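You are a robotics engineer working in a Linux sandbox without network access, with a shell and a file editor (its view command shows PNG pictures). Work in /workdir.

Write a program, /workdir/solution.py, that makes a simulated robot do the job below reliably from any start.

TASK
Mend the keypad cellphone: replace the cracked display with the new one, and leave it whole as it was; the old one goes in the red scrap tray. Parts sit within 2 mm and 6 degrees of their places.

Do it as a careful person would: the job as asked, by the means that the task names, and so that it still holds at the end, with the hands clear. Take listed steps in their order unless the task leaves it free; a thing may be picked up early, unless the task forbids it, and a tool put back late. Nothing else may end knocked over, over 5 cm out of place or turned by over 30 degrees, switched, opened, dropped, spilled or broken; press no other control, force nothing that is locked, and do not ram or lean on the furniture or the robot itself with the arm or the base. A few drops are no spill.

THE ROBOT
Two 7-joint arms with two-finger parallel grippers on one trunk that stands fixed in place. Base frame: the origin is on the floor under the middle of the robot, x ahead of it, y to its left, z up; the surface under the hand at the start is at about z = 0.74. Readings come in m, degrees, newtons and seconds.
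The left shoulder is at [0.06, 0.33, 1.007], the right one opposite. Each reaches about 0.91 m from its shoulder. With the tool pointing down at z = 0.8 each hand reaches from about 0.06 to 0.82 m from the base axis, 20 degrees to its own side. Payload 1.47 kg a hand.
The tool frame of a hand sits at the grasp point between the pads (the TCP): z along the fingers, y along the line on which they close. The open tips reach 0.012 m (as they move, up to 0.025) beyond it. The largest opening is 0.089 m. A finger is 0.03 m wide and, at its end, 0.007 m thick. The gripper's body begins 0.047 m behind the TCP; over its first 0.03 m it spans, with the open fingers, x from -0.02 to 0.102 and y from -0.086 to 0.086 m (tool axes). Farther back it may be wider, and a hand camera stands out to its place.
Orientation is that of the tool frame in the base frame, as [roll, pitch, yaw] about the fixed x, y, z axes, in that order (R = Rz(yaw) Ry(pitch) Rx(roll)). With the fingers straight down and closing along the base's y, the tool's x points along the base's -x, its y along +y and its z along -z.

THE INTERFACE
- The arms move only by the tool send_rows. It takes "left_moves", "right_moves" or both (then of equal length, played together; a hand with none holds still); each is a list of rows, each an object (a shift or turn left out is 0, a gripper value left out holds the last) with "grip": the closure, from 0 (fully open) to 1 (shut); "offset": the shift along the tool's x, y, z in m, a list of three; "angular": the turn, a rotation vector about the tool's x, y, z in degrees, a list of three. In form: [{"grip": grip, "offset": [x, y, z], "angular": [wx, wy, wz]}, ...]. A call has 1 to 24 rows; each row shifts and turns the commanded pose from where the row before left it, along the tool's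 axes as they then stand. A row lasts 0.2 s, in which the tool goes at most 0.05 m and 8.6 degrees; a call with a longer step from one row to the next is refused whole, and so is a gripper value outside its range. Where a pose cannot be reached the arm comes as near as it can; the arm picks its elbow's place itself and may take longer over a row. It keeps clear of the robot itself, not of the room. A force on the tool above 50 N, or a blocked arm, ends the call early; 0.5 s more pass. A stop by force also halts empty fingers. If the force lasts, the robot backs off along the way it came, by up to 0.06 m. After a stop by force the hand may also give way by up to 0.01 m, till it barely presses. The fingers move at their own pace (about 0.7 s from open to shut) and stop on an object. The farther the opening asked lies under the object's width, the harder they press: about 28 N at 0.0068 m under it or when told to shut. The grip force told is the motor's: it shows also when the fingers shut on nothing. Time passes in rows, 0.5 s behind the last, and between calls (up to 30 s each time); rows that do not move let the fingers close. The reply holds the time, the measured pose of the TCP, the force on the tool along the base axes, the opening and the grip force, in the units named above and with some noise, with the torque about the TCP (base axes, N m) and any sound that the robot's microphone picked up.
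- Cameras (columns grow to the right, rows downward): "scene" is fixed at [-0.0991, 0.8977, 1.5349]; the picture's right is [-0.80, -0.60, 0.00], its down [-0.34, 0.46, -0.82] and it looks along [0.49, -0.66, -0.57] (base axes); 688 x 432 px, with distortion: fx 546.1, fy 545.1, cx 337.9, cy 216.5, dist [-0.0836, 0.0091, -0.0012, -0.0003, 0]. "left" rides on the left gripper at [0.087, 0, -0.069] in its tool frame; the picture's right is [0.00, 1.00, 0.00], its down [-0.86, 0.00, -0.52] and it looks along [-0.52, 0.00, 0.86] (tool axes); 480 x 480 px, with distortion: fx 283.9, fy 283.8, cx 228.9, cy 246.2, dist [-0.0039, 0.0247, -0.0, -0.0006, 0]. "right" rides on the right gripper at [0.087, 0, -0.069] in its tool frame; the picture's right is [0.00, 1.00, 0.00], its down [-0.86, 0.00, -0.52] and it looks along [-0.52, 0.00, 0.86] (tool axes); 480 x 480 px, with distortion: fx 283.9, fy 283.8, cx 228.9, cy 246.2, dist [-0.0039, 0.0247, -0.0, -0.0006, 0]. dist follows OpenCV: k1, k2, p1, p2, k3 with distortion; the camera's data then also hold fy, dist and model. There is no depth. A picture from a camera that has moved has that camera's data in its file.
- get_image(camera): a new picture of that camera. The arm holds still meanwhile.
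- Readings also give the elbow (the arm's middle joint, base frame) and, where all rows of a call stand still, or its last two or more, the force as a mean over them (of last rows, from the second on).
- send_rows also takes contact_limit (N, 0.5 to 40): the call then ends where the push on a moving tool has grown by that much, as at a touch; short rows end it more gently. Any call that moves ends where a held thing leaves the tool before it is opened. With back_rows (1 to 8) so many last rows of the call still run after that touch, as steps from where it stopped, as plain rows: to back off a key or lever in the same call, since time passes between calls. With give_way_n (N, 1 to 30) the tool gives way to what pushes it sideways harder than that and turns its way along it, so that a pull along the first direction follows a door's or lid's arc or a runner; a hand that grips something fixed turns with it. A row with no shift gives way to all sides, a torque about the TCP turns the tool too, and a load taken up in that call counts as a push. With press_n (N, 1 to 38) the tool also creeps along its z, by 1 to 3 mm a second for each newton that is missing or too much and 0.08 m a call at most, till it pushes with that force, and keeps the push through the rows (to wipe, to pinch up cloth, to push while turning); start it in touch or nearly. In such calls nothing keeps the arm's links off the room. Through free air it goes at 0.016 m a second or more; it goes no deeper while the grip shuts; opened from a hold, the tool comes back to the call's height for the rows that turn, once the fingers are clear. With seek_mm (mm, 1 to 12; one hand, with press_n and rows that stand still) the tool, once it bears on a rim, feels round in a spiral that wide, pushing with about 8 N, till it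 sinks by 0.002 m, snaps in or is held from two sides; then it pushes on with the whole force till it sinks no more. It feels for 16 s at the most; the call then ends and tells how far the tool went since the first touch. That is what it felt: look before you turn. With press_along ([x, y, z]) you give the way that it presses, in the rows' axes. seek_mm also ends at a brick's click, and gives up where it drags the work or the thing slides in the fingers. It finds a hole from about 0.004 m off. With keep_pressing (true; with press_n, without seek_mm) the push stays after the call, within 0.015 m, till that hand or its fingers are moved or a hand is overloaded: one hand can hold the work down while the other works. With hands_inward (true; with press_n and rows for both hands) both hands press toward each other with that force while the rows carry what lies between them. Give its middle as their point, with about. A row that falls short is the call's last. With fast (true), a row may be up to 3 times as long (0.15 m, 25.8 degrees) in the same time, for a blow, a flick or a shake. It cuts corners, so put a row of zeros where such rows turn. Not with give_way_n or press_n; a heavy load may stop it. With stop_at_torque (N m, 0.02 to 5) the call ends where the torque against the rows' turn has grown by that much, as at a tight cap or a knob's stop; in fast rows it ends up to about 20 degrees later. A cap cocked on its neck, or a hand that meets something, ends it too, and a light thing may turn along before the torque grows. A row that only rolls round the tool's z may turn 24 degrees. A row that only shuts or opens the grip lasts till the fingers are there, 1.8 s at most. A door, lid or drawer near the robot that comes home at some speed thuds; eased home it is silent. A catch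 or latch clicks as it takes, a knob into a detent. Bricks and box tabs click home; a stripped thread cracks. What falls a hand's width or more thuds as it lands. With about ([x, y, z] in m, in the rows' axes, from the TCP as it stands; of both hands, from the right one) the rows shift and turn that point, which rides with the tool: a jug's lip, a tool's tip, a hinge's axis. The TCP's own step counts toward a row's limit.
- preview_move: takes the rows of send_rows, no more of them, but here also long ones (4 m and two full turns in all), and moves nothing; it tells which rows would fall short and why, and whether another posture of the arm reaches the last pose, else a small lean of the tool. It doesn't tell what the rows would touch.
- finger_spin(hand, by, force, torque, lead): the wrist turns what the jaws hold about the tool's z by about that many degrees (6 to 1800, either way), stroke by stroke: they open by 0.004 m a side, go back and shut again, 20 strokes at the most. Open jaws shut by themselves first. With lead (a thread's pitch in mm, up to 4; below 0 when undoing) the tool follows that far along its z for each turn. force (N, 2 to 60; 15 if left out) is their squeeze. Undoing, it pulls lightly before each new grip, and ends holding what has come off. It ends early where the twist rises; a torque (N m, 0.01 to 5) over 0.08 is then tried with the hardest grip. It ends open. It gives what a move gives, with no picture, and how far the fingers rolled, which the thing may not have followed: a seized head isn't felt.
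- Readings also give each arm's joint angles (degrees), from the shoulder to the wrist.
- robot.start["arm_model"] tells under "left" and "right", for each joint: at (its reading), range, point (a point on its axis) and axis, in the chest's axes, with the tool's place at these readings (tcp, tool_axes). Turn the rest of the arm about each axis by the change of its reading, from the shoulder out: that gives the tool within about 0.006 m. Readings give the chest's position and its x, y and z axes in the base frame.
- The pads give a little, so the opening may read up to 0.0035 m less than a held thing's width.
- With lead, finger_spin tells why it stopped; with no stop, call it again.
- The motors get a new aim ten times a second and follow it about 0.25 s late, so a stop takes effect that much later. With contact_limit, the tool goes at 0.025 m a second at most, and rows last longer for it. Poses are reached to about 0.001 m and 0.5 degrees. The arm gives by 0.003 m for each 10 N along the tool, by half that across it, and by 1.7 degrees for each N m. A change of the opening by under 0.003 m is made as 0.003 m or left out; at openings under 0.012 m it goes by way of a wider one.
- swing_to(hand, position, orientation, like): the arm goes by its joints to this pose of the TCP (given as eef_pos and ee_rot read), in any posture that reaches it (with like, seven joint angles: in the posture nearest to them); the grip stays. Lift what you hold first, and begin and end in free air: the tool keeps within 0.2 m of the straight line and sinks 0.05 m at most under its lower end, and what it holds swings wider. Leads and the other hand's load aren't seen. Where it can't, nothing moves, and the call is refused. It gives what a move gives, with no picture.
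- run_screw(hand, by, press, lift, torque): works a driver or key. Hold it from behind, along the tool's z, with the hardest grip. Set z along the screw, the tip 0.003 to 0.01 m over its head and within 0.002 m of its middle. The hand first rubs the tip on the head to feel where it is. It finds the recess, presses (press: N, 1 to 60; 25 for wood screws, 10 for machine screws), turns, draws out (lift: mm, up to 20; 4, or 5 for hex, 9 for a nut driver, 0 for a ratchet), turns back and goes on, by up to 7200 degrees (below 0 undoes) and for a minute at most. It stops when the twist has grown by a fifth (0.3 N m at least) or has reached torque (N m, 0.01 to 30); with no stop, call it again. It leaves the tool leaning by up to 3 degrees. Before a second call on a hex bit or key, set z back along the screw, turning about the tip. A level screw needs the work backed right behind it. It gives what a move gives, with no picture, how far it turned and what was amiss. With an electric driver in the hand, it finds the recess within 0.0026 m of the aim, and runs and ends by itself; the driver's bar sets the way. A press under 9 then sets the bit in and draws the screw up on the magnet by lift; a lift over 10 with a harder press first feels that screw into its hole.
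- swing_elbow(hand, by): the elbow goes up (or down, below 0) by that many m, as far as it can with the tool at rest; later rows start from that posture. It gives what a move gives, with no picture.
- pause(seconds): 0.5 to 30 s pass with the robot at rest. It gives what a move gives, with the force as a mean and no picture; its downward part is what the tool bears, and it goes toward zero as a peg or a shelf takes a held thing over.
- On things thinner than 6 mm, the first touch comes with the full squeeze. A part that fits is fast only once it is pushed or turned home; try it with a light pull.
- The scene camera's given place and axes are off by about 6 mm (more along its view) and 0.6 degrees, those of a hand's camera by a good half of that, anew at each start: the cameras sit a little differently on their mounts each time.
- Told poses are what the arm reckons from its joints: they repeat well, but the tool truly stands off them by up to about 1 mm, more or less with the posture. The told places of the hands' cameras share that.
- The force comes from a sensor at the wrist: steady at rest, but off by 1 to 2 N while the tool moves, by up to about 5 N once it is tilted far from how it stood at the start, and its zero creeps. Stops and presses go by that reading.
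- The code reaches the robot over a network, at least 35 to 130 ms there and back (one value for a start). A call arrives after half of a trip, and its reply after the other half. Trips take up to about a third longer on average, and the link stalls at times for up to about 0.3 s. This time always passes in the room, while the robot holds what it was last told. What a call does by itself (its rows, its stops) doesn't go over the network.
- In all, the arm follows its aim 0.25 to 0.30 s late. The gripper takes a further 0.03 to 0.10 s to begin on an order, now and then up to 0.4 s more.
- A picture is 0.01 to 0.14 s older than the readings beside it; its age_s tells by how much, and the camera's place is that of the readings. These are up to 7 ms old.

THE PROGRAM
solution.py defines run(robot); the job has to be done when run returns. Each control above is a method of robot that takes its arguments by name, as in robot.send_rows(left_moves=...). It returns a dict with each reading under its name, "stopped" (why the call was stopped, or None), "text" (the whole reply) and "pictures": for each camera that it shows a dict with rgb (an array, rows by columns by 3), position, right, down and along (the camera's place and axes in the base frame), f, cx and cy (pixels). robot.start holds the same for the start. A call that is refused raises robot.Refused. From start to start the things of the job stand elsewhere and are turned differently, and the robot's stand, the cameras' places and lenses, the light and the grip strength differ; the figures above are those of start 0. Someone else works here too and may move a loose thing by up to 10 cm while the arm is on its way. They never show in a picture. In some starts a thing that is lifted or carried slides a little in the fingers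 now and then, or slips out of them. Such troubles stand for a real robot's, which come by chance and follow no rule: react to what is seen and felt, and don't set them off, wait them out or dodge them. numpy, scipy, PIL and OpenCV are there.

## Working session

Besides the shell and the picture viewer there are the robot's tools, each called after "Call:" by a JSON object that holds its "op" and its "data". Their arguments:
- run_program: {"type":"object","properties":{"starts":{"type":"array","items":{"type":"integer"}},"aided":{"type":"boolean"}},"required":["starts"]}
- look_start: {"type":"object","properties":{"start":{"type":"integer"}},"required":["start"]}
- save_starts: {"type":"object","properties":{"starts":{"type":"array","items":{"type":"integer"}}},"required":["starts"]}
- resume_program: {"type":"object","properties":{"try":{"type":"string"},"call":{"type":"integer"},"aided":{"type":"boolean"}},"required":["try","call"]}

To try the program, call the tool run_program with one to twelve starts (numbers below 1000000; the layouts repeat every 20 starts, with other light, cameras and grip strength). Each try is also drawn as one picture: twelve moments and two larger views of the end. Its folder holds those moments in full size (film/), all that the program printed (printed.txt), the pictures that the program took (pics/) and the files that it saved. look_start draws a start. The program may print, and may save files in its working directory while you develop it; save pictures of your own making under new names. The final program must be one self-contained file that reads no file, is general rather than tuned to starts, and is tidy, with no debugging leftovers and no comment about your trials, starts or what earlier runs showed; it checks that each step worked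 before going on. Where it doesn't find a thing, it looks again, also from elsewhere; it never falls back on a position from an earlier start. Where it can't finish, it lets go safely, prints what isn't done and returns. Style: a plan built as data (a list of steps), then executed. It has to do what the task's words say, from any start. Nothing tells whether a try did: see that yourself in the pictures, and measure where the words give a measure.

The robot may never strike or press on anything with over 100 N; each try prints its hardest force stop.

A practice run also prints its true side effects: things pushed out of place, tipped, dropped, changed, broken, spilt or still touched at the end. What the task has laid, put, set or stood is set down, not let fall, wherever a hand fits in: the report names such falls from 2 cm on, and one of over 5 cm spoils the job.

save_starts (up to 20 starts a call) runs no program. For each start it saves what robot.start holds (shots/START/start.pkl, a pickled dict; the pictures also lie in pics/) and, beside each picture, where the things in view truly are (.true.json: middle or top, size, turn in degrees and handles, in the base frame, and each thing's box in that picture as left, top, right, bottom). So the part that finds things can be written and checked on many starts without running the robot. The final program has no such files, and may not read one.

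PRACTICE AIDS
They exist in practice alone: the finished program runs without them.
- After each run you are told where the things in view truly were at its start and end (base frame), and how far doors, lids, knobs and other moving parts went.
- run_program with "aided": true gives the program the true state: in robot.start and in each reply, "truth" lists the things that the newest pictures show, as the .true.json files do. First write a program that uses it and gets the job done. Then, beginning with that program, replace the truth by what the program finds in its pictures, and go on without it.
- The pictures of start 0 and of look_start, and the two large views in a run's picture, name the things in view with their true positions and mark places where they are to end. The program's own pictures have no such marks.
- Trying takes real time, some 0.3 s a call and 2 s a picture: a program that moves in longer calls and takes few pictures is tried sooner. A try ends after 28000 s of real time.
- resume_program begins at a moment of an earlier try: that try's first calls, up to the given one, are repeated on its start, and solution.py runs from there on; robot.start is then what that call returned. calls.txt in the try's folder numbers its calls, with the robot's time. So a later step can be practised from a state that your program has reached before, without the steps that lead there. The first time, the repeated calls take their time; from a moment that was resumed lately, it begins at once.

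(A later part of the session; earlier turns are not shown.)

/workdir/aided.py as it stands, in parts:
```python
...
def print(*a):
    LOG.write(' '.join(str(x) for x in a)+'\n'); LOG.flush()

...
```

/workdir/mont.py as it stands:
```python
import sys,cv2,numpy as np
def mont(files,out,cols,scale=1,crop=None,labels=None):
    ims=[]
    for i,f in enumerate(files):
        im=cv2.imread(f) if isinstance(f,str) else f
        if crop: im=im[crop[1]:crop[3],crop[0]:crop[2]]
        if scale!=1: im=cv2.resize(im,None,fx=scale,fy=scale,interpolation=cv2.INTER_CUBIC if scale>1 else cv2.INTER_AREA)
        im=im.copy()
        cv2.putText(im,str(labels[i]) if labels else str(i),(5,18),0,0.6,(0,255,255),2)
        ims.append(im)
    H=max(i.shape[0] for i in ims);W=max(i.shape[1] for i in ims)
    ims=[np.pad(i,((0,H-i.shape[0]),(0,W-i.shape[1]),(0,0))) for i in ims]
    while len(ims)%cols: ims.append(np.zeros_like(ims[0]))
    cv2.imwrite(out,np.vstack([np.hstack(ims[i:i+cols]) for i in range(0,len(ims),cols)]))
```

View /workdir/my/m.png

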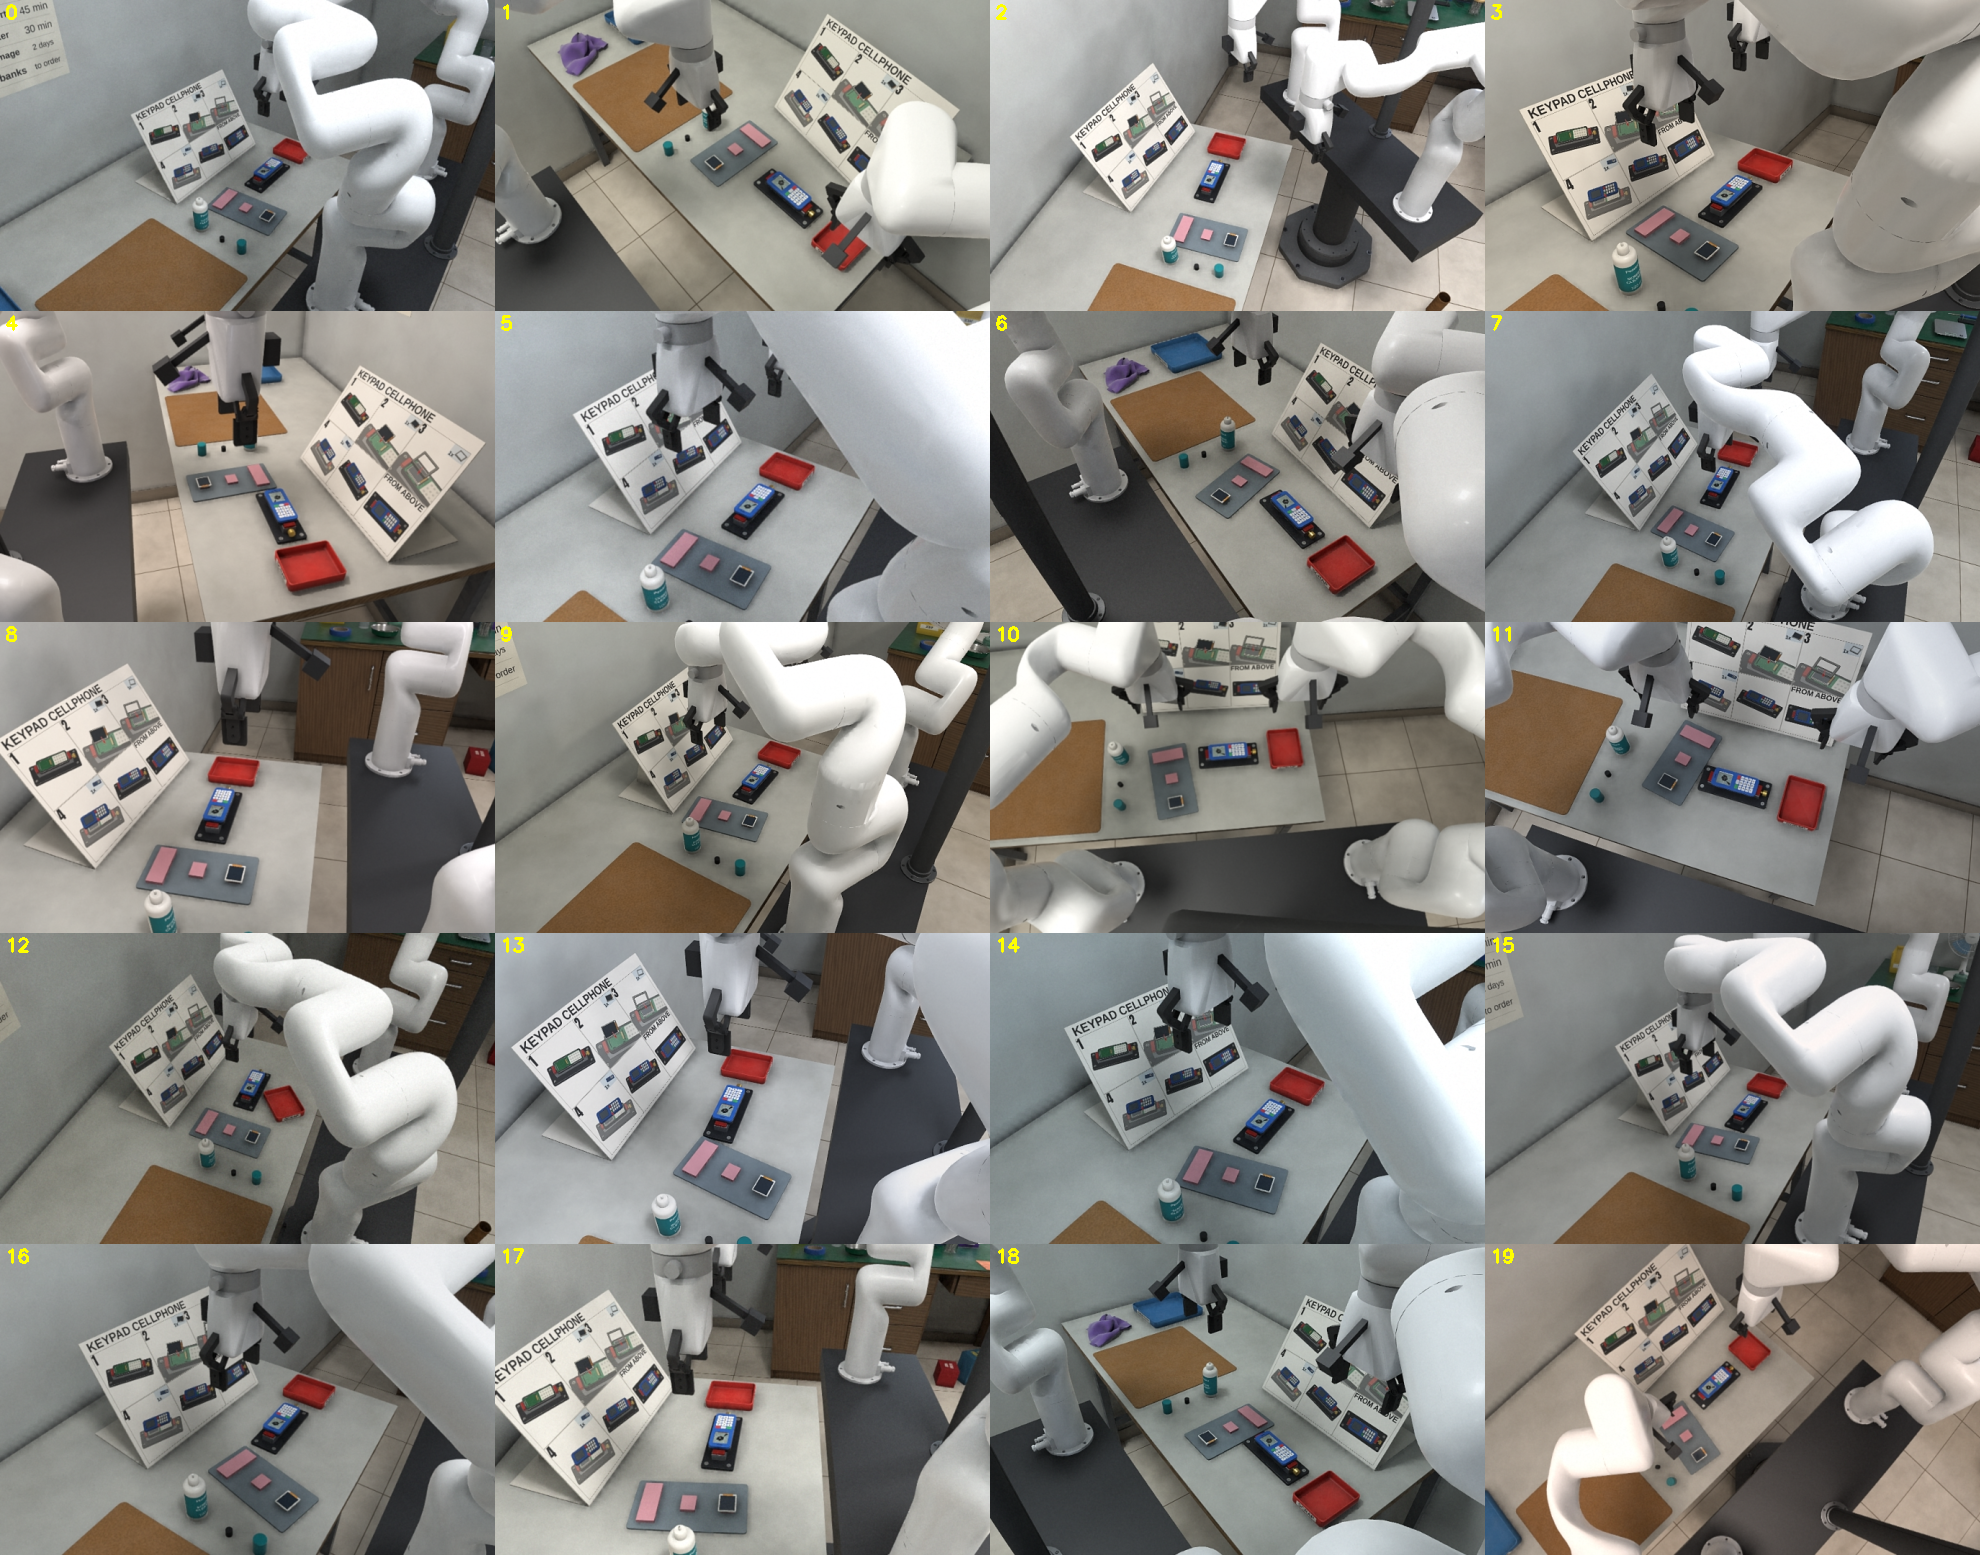

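```bash
cd /workdir && cat > vd.py <<'EOF'
import numpy as np, cv2, pickle
def load(f): return pickle.load(open(f if f.endswith('.pkl') else f+'.pkl','rb'))
def tr(d,name):
    for t in d['truth'] or []:
        if name in t['name'] and 'centre' in t: return t
def proj(d,P):
    R=np.array([d['right'],d['down'],d['along']]); q=(P-np.array(d['position']))@R.T
    x,y=q[...,0]/q[...,2],q[...,1]/q[...,2]; k1,k2,p1,p2,k3=d['dist']; r2=x*x+y*y
    k=1+r2*(k1+r2*(k2+r2*k3))
    return np.stack([d['f']*(x*k+2*p1*x*y+p2*(r2+2*x*x))+d['cx'],d['fy']*(y*k+p1*(r2+2*y*y)+2*p2*x*y)+d['cy']],-1)
def ortho(d,c,yaw,z,hx,hy,res):
    a=np.radians(yaw); U=np.array([np.cos(a),np.sin(a),0]); V=np.array([-U[1],U[0],0])
    xs=np.arange(-hx,hx+1e-9,res); ys=np.arange(hy,-hy-1e-9,-res)
    P=np.array([c[0],c[1],z])+xs[None,:,None]*U+ys[:,None,None]*V
    uv=proj(d,P).astype(np.float32)
    return cv2.remap(d['rgb'][:,:,::-1].copy(),uv[...,0],uv[...,1],cv2.INTER_CUBIC)
EOF
python3 -c "
from vd import *
from mont import mont
ims=[]
for s in (1,6):
    d=load(f'runs/014_start{s}/05_cal'); t=tr(d,'cover'); print(d['position'],d['right'],d['f'],d['cx'],d['dist'],d.get('age_s'),d.keys())
    ims.append(ortho(d,t['centre'],t['yaw'],0.780,0.065,0.03,0.0001))
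mont(ims,'my/m.png',1)
"
```

```text
[ 0.557  -0.0809  0.8986] [-1.      0.0026 -0.0026] 283.9 228.9 [-0.0039  0.0247 -0.     -0.0006  0.    ] 0.042 dict_keys(['position', 'right', 'down', 'along', 'f', 'cx', 'cy', 'fy', 'dist', 'model', 'age_s', 'rgb', 'left_pos', 'left_rot', 'left_w', 'left_j', 'right_pos', 'right_rot', 'right_w', 'right_j', 'truth'])
[ 0.407  -0.0797  0.8983] [-1.      0.0064 -0.0028] 283.9 228.9 [-0.0039  0.0247 -0.     -0.0006  0.    ] 0.045 dict_keys(['position', 'right', 'down', 'along', 'f', 'cx', 'cy', 'fy', 'dist', 'model', 'age_s', 'rgb', 'left_pos', 'left_rot', 'left_w', 'left_j', 'right_pos', 'right_rot', 'right_w', 'right_j', 'truth'])
```

View /workdir/my/m.png

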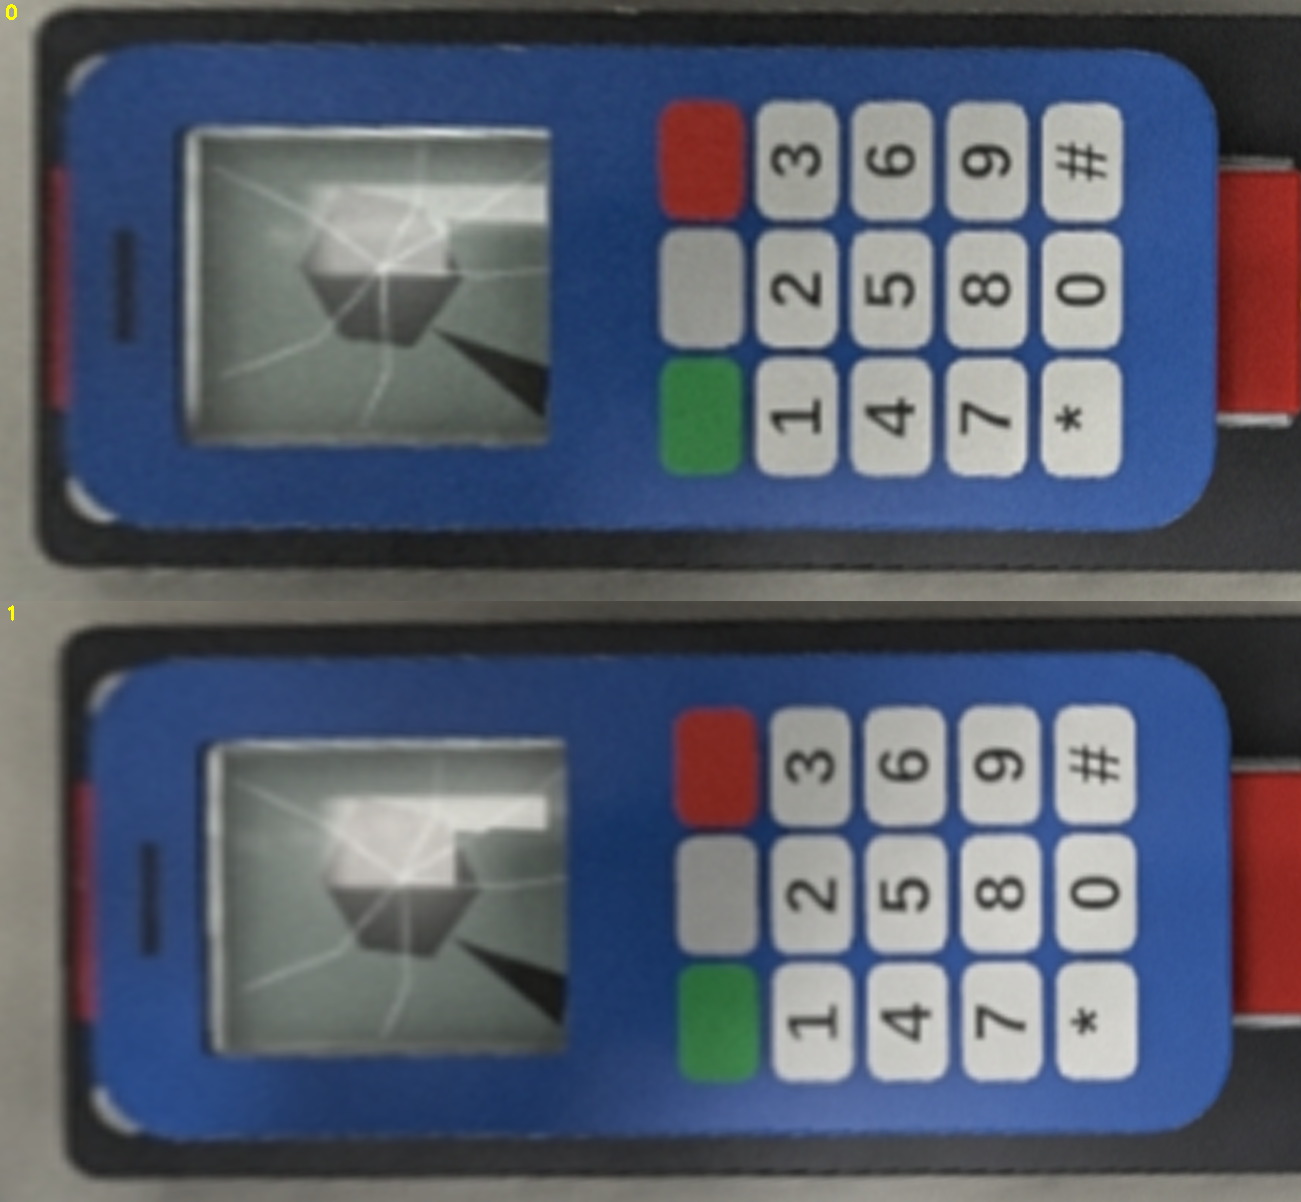

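```bash
cd /workdir && cat > vis.py <<'EOF'
import numpy as np, cv2
from scipy.optimize import least_squares
from scipy.spatial.transform import Rotation
from scipy.ndimage import gaussian_filter1d

MM = 0.001
UP = np.array([0.0, 0.0, 1.0])

def turn(vector):
    return cv2.Rodrigues(np.asarray(vector, float))[0]

def frame(rotation, position):
    T = np.eye(4)
    T[:3, :3], T[:3, 3] = rotation, position
    return T

def flat(x, y, z, yaw):
    return frame(turn(UP * yaw), [x, y, z])

def nudge(v):
    return frame(turn(v[3:]), v[:3])

def apply(T, points):
    return points @ T[:3, :3].T + T[:3, 3]

def heading(T):
    return np.arctan2(T[1, 0], T[0, 0])

class View:
    def __init__(self, picture, mount=np.zeros(6)):
        self.rgb = np.asarray(picture["rgb"], np.float32)
        axes = np.column_stack([picture[k] for k in ("right", "down", "along")])
        self.told = frame(Rotation.from_matrix(axes).as_matrix(), picture["position"])
        self.focal = np.array([picture["f"], picture.get("fy", picture["f"])])
        self.centre = np.array([picture["cx"], picture["cy"]])
        self.dist = np.asarray(picture.get("dist", np.zeros(5)), float)
        self.remount(mount)

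    def remount(self, mount):
        self.pose = self.told @ nudge(mount)
        self.inverse = np.linalg.inv(self.pose)

    def project(self, points):
        q = apply(self.inverse, points)
        depth = np.maximum(q[..., 2], 1e-3)
        x, y = np.clip(q[..., 0] / depth, -2, 2), np.clip(q[..., 1] / depth, -2, 2)
        k1, k2, p1, p2, k3 = self.dist
        r2 = x * x + y * y
        k = 1 + r2 * (k1 + r2 * (k2 + r2 * k3))
        return self.centre + self.focal * np.stack(
            [x * k + 2 * p1 * x * y + p2 * (r2 + 2 * x * x),
             y * k + p1 * (r2 + 2 * y * y) + 2 * p2 * x * y], -1)

    def sample(self, pixels):
        p = pixels.astype(np.float32)
        return cv2.remap(self.rgb, p[..., 0], p[..., 1], cv2.INTER_CUBIC, borderMode=cv2.BORDER_REPLICATE)

    def inside(self, pixels, margin=3):
        h, w = self.rgb.shape[:2]
        return ((pixels > margin) & (pixels < [w - 1 - margin, h - 1 - margin])).all(-1)

    def rectify(self, T, hx, hy, step):
        x, y = np.meshgrid(np.arange(-hx, hx + step / 2, step), np.arange(-hy, hy + step / 2, step))
        return self.sample(self.project(apply(T, np.stack([x, y, 0 * x], -1))))

GREY = np.array([1, 1, 1]) / 3
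def box(cx, cy, lx, ly, inside, z=0.0, corner=1.5, gap=2.0, sides="xXyY", signed=True):
    """rows: point(3), outward normal(3), channel(3), signed"""
    rows = []
    for side, n, half, span in (("X", (1, 0), lx / 2, ly), ("x", (-1, 0), lx / 2, ly), ("Y", (0, 1), ly / 2, lx), ("y", (0, -1), ly / 2, lx)):
        if side in sides:
            reach = max(span / 2 - corner, 0)
            for t in np.linspace(-reach, reach, int(2 * reach / gap) + 2):
                rows.append([(cx + n[0] * half - n[1] * t) * MM, (cy + n[1] * half + n[0] * t) * MM, z * MM, *n, 0, *inside, signed])
    return np.array(rows)

def measure(view, model, T, reach):
    """nearest strong edges: pixel, normal, strength"""
    P = apply(T, model[:, :3]); N = model[:, 3:6] @ T[:3, :3].T
    px = view.project(P)
    along = view.project(P + 1e-4 * np.cross(T[:3, 2], N)) - px
    along /= np.linalg.norm(along, axis=1, keepdims=True) + 1e-12
    n = np.stack([along[:, 1], -along[:, 0]], 1)
    n *= np.sign(np.sum(n * (view.project(P + 1e-4 * N) - px), 1))[:, None]
    s = np.arange(-reach - 1.5, reach + 1.51, 0.25)
    line = px[:, None] + s[None, :, None] * n[:, None]
    colour = sum(view.sample(line + k * along[:, None]) for k in (-1.2, 0, 1.2)) / 3
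    slope = -gaussian_filter1d(colour, 2.0, axis=1, order=1) * 4
    signed = np.einsum("isc,ic->is", slope, model[:, 6:9])
    response = np.where(model[:, 9:10] > 0, signed, np.linalg.norm(slope, axis=2) / np.sqrt(3))
    peak = np.zeros_like(response, bool)
    peak[:, 1:-1] = (response[:, 1:-1] >= response[:, :-2]) & (response[:, 1:-1] > response[:, 2:])
    score = np.where(peak & (abs(s) <= reach), np.sqrt(np.maximum(response, 0)) * np.exp(-0.5 * (s / reach) ** 2), 0)
    k = np.clip(score.argmax(1), 1, len(s) - 2); i = np.arange(len(k))
    a, b, c = response[i, k - 1], response[i, k], response[i, k + 1]
    offset = s[k] + 0.125 * np.clip((a - c) / np.minimum(a - 2 * b + c, -1e-6), -1, 1)
    strength = np.where((score[i, k] > 0) & view.inside(px), b, 0)
    return px + offset[:, None] * n, n, strength

def misfit(view, model, T, edges):
    found, n, strength = edges
    return np.sum((view.project(apply(T, model[:, :3])) - found) * n, 1)

def fit(views, model, T, freedom, reaches=(6, 4, 2.5, 1.5, 1.2)):
    """freedom: prior sigma of 6 dof"""
    freedom = np.asarray(freedom, float); free = np.flatnonzero(freedom)
    v = np.zeros(6)
    for reach in reaches:
        edges = [measure(w, model, T @ nudge(v), reach) for w in views]
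        strength = np.concatenate([e[2] for e in edges])
        base = np.clip(strength / 8, 0, 1) ** 2
        def res(u):
            return np.concatenate([misfit(w, model, T @ nudge(u), e) for w, e in zip(views, edges)])
        for _ in range(3):
            r = res(v)
            J = np.stack([(res(v + 1e-5 * np.eye(6)[k]) - r) / 1e-5 for k in free], 1)
            w = base / (1 + (r / (0.35 * reach)) ** 2)
            prior = 1 / freedom[free] ** 2
            v[free] -= np.linalg.solve(J.T @ (w[:, None] * J) + np.diag(prior), J.T @ (w * r) + prior * v[free])
    r = res(v)
    return T @ nudge(v), float(np.mean((abs(r) < 0.8) & (strength > 3))), edges, r

WARM = np.array([1, 1, 0]) / 2
BLUE = np.array([-1, 0, 1])
def cover_model(x0=5.65, px=9.28, py=12.5, kx=8.0, ky=11.55):
    keys = [box(x0 + px * i, py * j, kx, ky, WARM if i or not j else -BLUE, corner=2.2) for i in range(5) for j in (-1, 0, 1)]
    return np.vstack(keys + [box(0, 0, 112, 47, BLUE, corner=10, gap=4, sides='xyY'), box(-50.5, 0, 2.0, 11, -GREY,sides='xX')])
COVER = cover_model()

def calibrate(views, model, poses, z):
    edges = [measure(w, model, T, 1.2) for w, T in zip(views, poses)]
    def res(u):
        T = flat(u[6], u[7], z, u[8]); out = [u[:3] / 0.003, u[3:6] / 0.006]
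        for w, e in zip(views, edges):
            w.remount(u[:6]); out.append(misfit(w, model, T, e) * np.clip(e[2] / 8, 0, 1))
        return np.concatenate(out)
    T = poses[0]
    s = least_squares(res, [0] * 6 + [T[0, 3], T[1, 3], heading(T)], x_scale=1e-3, loss='soft_l1', f_scale=0.5)
    r=res(s.x)
    return s.x[:6], flat(s.x[6], s.x[7], z, s.x[8]), r[6:].reshape(len(views),-1)
EOF
cat > t1.py <<'EOF'
from vd import *; from vis import *; import glob,time
np.set_printoptions(precision=2,suppress=True,linewidth=200)
RES=[]
M={}
for s in range(1,7):
    fs=sorted(glob.glob(f'runs/014_start{s}/0[1-6]*.pkl')); ds=[load(f) for f in fs]
    t=tr(ds[1],'cover'); T0=flat(*t['centre'][:2],0.78,np.radians(t['yaw']))
    views=[View(d) for d in ds]; poses=[]; t0=time.time()
    for v in views:
        best=None
        for dx in (-4,0,4):
          for dy in (-4,0,4):
            T,q,e,r=fit([v],COVER,T0@flat(dx*MM,dy*MM,0,0),[.01,.01,.005,.01,.01,.1])
            if best is None or q>best[1]: best=(T,q,r)
        poses.append(best[0]); print('  ',(best[0][:3,3]-T0[:3,3])*1000,'q %.2f'%best[1],'rms %.2f'%np.median(abs(best[2])))
    m,T,r=calibrate(views,COVER,poses,0.78); M[s]=m
    print(s,'mount',m[:3]*1000,np.degrees(m[3:]),'cover err',(T[:3,3]-T0[:3,3])*1000,np.degrees(heading(T)-heading(T0)),'res',np.sqrt(np.mean(r**2,1)),time.time()-t0)
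    RES.append(r[1:])
    for v in views:
        T2,q,e,r=fit([v],COVER,T,[.01,.01,.01,0,0,.1],(2,1.2)); print('     ',(T2[:3,3]-T[:3,3])*1000,np.degrees(heading(T2)-heading(T)).round(2))
pickle.dump(M,open('my/mounts.pkl','wb'))
r=np.median(np.vstack(RES),0)
import itertools
for k,g in itertools.groupby(range(len(COVER)),key=lambda i:tuple(COVER[i,3:5])):
    g=list(g); print(k,COVER[g,:2].mean(0)*1000,'%.2f'%r[g].mean(),end=' | ')
EOF
python3 t1.py
```

```text
   [1.88 0.21 2.59] q 0.97 rms 0.21
   [ 1.41 -0.35  2.9 ] q 0.99 rms 0.13
   [-0.11 -1.22  2.91] q 0.89 rms 0.17
   [1.03 0.57 2.85] q 0.90 rms 0.13
   [ 1.18 -0.45  2.73] q 0.99 rms 0.11
   [ 1.02 -0.92  2.84] q 0.99 rms 0.11
1 mount [ 1.08 -0.34  2.72] [0.26 0.06 0.37] cover err [-0.2   0.05  0.  ] -0.557606424534475 res [0.3  0.3  0.33 0.32 0.27 0.67] 1.1869261264801025
      [-0.07 -0.03 -0.12] -0.0
      [ 0.17  0.06 -0.05] 0.01
      [ 0.05  0.06 -0.04] 0.14
      [-0.18  0.16 -0.33] -0.18
      [ 0.03  0.1  -0.01] 0.04
      [-0.09 -0.36  0.05] -0.03
   [-1.41 -4.69 -3.1 ] q 0.97 rms 0.21
   [-0.77 -4.54 -2.95] q 0.99 rms 0.13
   [-3.77 -3.17 -2.45] q 0.86 rms 0.19
   [ 2.45 -3.75 -2.55] q 0.91 rms 0.19
   [-0.36 -5.15 -2.58] q 1.00 rms 0.12
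   [-0.45 -4.68 -2.61] q 0.99 rms 0.10
2 mount [ 3.73  3.08 -0.7 ] [-0.18 -0.34 -0.1 ] cover err [-0.6 -1.   0. ] -0.21816241448476772 res [0.3  0.4  0.39 0.41 0.46 0.42] 1.096168041229248
      [ 0.09 -0.08 -0.67] -0.01
      [-0.09  0.28 -0.47] 0.02
      [ 0.19 -0.18 -0.02] 0.12
      [ 0.22  0.   -0.2 ] -0.32
      [ 0.03 -0.22 -0.19] -0.01
      [-0.03  0.25 -0.22] 0.01
   [-0.48 -0.29 -7.84] q 0.97 rms 0.22
   [ 0.65  1.45 -7.4 ] q 0.99 rms 0.13
   [ 1.76  1.34 -7.27] q 0.88 rms 0.17
   [ 0.24  1.35 -7.45] q 0.90 rms 0.18
   [ 1.01  1.34 -6.93] q 1.00 rms 0.14
   [ 1.04  1.5  -7.11] q 0.99 rms 0.13
3 mount [ 1.02  1.46 -6.25] [-0.57 -0.43 -0.25] cover err [1.1  0.71 0.  ] 0.09144098979337631 res [0.35 0.34 0.39 0.37 0.38 0.24] 1.122762680053711
      [ 0.02 -0.04 -1.35] -0.19
      [ 0.01  0.35 -0.53] -0.03
      [ 0.36  0.19 -0.51] 0.26
      [-0.2   0.24 -0.29] -0.17
      [-0.01 -0.12 -0.27] 0.03
      [ 0.03  0.06 -0.39] -0.0
   [ 3.4   3.76 -2.52] q 0.97 rms 0.20
   [ 3.56  2.84 -2.31] q 0.99 rms 0.15
   [ 4.26 -0.68 -2.59] q 0.90 rms 0.19
   [ 1.17  4.08 -2.2 ] q 0.90 rms 0.13
   [ 3.42  2.47 -2.88] q 0.99 rms 0.11
   [ 3.33  2.59 -2.76] q 0.99 rms 0.12
4 mount [ 2.42  0.48 -3.12] [ 0.42  0.13 -0.13] cover err [0.7  0.48 0.  ] 0.19474669234719005 res [0.27 0.26 0.41 0.41 0.37 0.29] 1.1432993412017822
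      [-0.06 -0.03 -0.2 ] -0.03
      [ 0.11  0.09 -0.19] 0.01
      [ 0.43  0.19 -0.48] 0.14
      [-0.23  0.28 -0.36] -0.25
      [ 0.05 -0.06 -0.42] 0.04
      [-0.07  0.08 -0.43] 0.01
   [-0.99  0.57 -5.  ] q 0.97 rms 0.25
   [-1.69  1.38 -5.13] q 0.99 rms 0.18
   [-0.    2.86 -5.29] q 0.86 rms 0.18
   [-2.26  0.28 -5.01] q 0.89 rms 0.17
   [-1.95  1.53 -5.23] q 1.00 rms 0.11
   [-1.95  1.46 -5.1 ] q 0.99 rms 0.12
5 mount [-2.29  0.99 -4.5 ] [-0.31  0.2   0.3 ] cover err [-0.23  0.7   0.  ] -0.15858534459780055 res [0.33 0.28 0.47 0.55 0.33 0.35] 1.1076102256774902
      [-0.06 -0.02 -0.47] -0.0
      [ 0.07  0.12 -0.52] 0.02
      [ 0.44  0.26 -0.42] 0.18
      [-0.42  0.39 -0.43] -0.21
      [-0.02  0.03 -0.61] 0.02
      [-0.01 -0.01 -0.48] -0.03
   [ 1.4  -2.93  2.04] q 0.97 rms 0.25
   [ 0.31 -1.71  2.4 ] q 0.99 rms 0.15
   [-0.82 -0.9   2.18] q 0.86 rms 0.16
   [ 1.38 -1.2   2.46] q 0.89 rms 0.18
   [ 0.54 -1.81  2.19] q 1.00 rms 0.14
   [ 0.67 -1.5   2.25] q 0.99 rms 0.10
6 mount [ 0.46 -1.06  2.88] [-0.41 -0.13  0.58] cover err [ 0.22 -0.23  0.  ] -0.17598695637135053 res [0.35 0.42 0.34 0.32 0.6  0.36] 1.1461021900177002
      [ 0.14 -0.07 -0.52] 0.0
      [-0.23  0.22 -0.19] 0.04
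      [ 0.25  0.09 -0.22] 0.09
      [-0.04  0.14 -0.14] -0.19
      [-0.06 -0.16 -0.51] 0.0
      [ 0.16  0.16 -0.39] 0.0
(np.float64(1.0), np.float64(0.0)) [  9.65 -12.5 ] 0.57 | (np.float64(-1.0), np.float64(0.0)) [  1.65 -12.5 ] 0.33 | (np.float64(0.0), np.float64(1.0)) [ 5.65 -6.72] 0.74 | (np.float64(0.0), np.float64(-1.0)) [  5.65 -18.27] 0.28 | (np.float64(1.0), np.float64(0.0)) [9.65 0.  ] 0.10 | (np.float64(-1.0), np.float64(0.0)) [ 1.65 -0.  ] -0.03 | (np.float64(0.0), np.float64(1.0)) [5.65 5.77] 0.15 | (np.float64(0.0), np.float64(-1.0)) [ 5.65 -5.77] 0.01 | (np.float64(1.0), np.float64(0.0)) [ 9.65 12.5 ] 0.34 | (np.float64(-1.0), np.float64(0.0)) [ 1.65 12.5 ] 0.15 | (np.float64(0.0), np.float64(1.0)) [ 5.65 18.27] 0.16 | (np.float64(0.0), np.float64(-1.0)) [5.65 6.72] 0.42 | (np.float64(1.0), np.float64(0.0)) [ 18.93 -12.5 ] 0.16 | (np.float64(-1.0), np.float64(0.0)) [ 10.93 -12.5 ] -0.02 | (np.float64(0.0), np.float64(1.0)) [14.93 -6.72] 0.10 | (np.float64(0.0), np.float64(-1.0)) [ 14.93 -18.27] 0.14 | (np.float64(1.0), np.float64(0.0)) [18.93  0.  ] 0.14 | (np.float64(-1.0), np.float64(0.0)) [10.93 -0.  ] 0.00 | (np.float64(0.0), np.float64(1.0)) [14.93  5.77] 0.17 | (np.float64(0.0), np.float64(-1.0)) [14.93 -5.77] 0.18 | (np.float64(1.0), np.float64(0.0)) [18.93 12.5 ] 0.12 | (np.float64(-1.0), np.float64(0.0)) [10.93 12.5 ] 0.01 | (np.float64(0.0), np.float64(1.0)) [14.93 18.27] 0.03 | (np.float64(0.0), np.float64(-1.0)) [14.93  6.72] 0.17 | (np.float64(1.0), np.float64(0.0)) [ 28.21 -12.5 ] 0.18 | (np.float64(-1.0), np.float64(0.0)) [ 20.21 -12.5 ] -0.00 | (np.float64(0.0), np.float64(1.0)) [24.21 -6.72] 0.04 | (np.float64(0.0), np.float64(-1.0)) [ 24.21 -18.27] 0.15 | (np.float64(1.0), np.float64(0.0)) [28.21  0.  ] 0.21 | (np.float64(-1.0), np.float64(0.0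)) [20.21 -0.  ] -0.03 | (np.float64(0.0), np.float64(1.0)) [24.21  5.77] 0.13 | (np.float64(0.0), np.float64(-1.0)) [24.21 -5.77] 0.18 | (np.float64(1.0), np.float64(0.0)) [28.21 12.5 ] 0.22 | (np.float64(-1.0), np.float64(0.0)) [20.21 12.5 ] -0.02 | (np.float64(0.0), np.float64(1.0)) [24.21 18.27] 0.06 | (np.float64(0.0), np.float64(-1.0)) [24.21  6.72] 0.10 | (np.float64(1.0), np.float64(0.0)) [ 37.49 -12.5 ] 0.21 | (np.float64(-1.0), np.float64(0.0)) [ 29.49 -12.5 ] -0.02 | (np.float64(0.0), np.float64(1.0)) [33.49 -6.72] 0.07 | (np.float64(0.0), np.float64(-1.0)) [ 33.49 -18.27] 0.09 | (np.float64(1.0), np.float64(0.0)) [37.49  0.  ] 0.22 | (np.float64(-1.0), np.float64(0.0)) [29.49 -0.  ] -0.01 | (np.float64(0.0), np.float64(1.0)) [33.49  5.77] 0.12 | (np.float64(0.0), np.float64(-1.0)) [33.49 -5.77] 0.18 | (np.float64(1.0), np.float64(0.0)) [37.49 12.5 ] 0.23 | (np.float64(-1.0), np.float64(0.0)) [29.49 12.5 ] -0.01 | (np.float64(0.0), np.float64(1.0)) [33.49 18.27] 0.02 | (np.float64(0.0), np.float64(-1.0)) [33.49  6.72] 0.09 | (np.float64(1.0), np.float64(0.0)) [ 46.77 -12.5 ] 0.25 | (np.float64(-1.0), np.float64(0.0)) [ 38.77 -12.5 ] -0.07 | (np.float64(0.0), np.float64(1.0)) [42.77 -6.72] 0.10 | (np.float64(0.0), np.float64(-1.0)) [ 42.77 -18.27] 0.13 | (np.float64(1.0), np.float64(0.0)) [46.77  0.  ] 0.25 | (np.float64(-1.0), np.float64(0.0)) [38.77 -0.  ] -0.07 | (np.float64(0.0), np.float64(1.0)) [42.77  5.77] 0.10 | (np.float64(0.0), np.float64(-1.0)) [42.77 -5.77] 0.19 | (np.float64(1.0), np.float64(0.0)) [46.77 12.5 ] 0.25 | (np.float64(-1.0), np.float64(0.0)) [38.77 12.5 ] -0.09 | (np.float64(0.0), np.float64(1.0)) [42.77 18.27] 0.02 | (np.float64(0.0), np.float64(-1.0)) [42.77  6.72] 0.06 | (np.float64(-1.0), np.float64(0.0)) [-56.   0.] 0.17 | (np.float64(0.0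), np.float64(1.0)) [ 0.  23.5] 0.04 | (np.float64(0.0), np.float64(-1.0)) [ -0.  -23.5] 0.02 | (np.float64(1.0), np.float64(0.0)) [-49.5   0. ] -0.05 | (np.float64(-1.0), np.float64(0.0)) [-51.5  -0. ] 0.42 | 
```

```bash
cd /workdir && cat > t2.py <<'EOF'
from vd import *; from vis import *; import glob; from mont import mont
M=pickle.load(open('my/mounts.pkl','rb'))
ims=[];lab=[]
for s,n,name,z in [(6,'18_look_cracked','cracked',.777),(6,'24_look_new','new',.757),(1,'24_look_new','new',.757),(6,'12_look_retainer','retainer',.7778),(6,'32_look_retainer','retainer',.7448),(1,'32_look_retainer','retainer',.7448),(6,'25_pre_new','new',.757),(6,'29_hover_new','new',.783),(6,'33_pre_retainer','retainer',.7448)]:
    d=load(f'runs/014_start{s}/{n}'); t=tr(d,name); v=View(d,M[s])
    im=v.rectify(flat(*t['centre'][:2],z,np.radians(t['yaw'])),.03,.025,.0001)
    ims.append(np.clip(im,0,255).astype(np.uint8)[::-1,:,::-1]); lab.append(f'{s} {n}')
mont(ims,'my/m.png',3,labels=lab)
EOF
python3 t2.py
```

```text
(no output)
```

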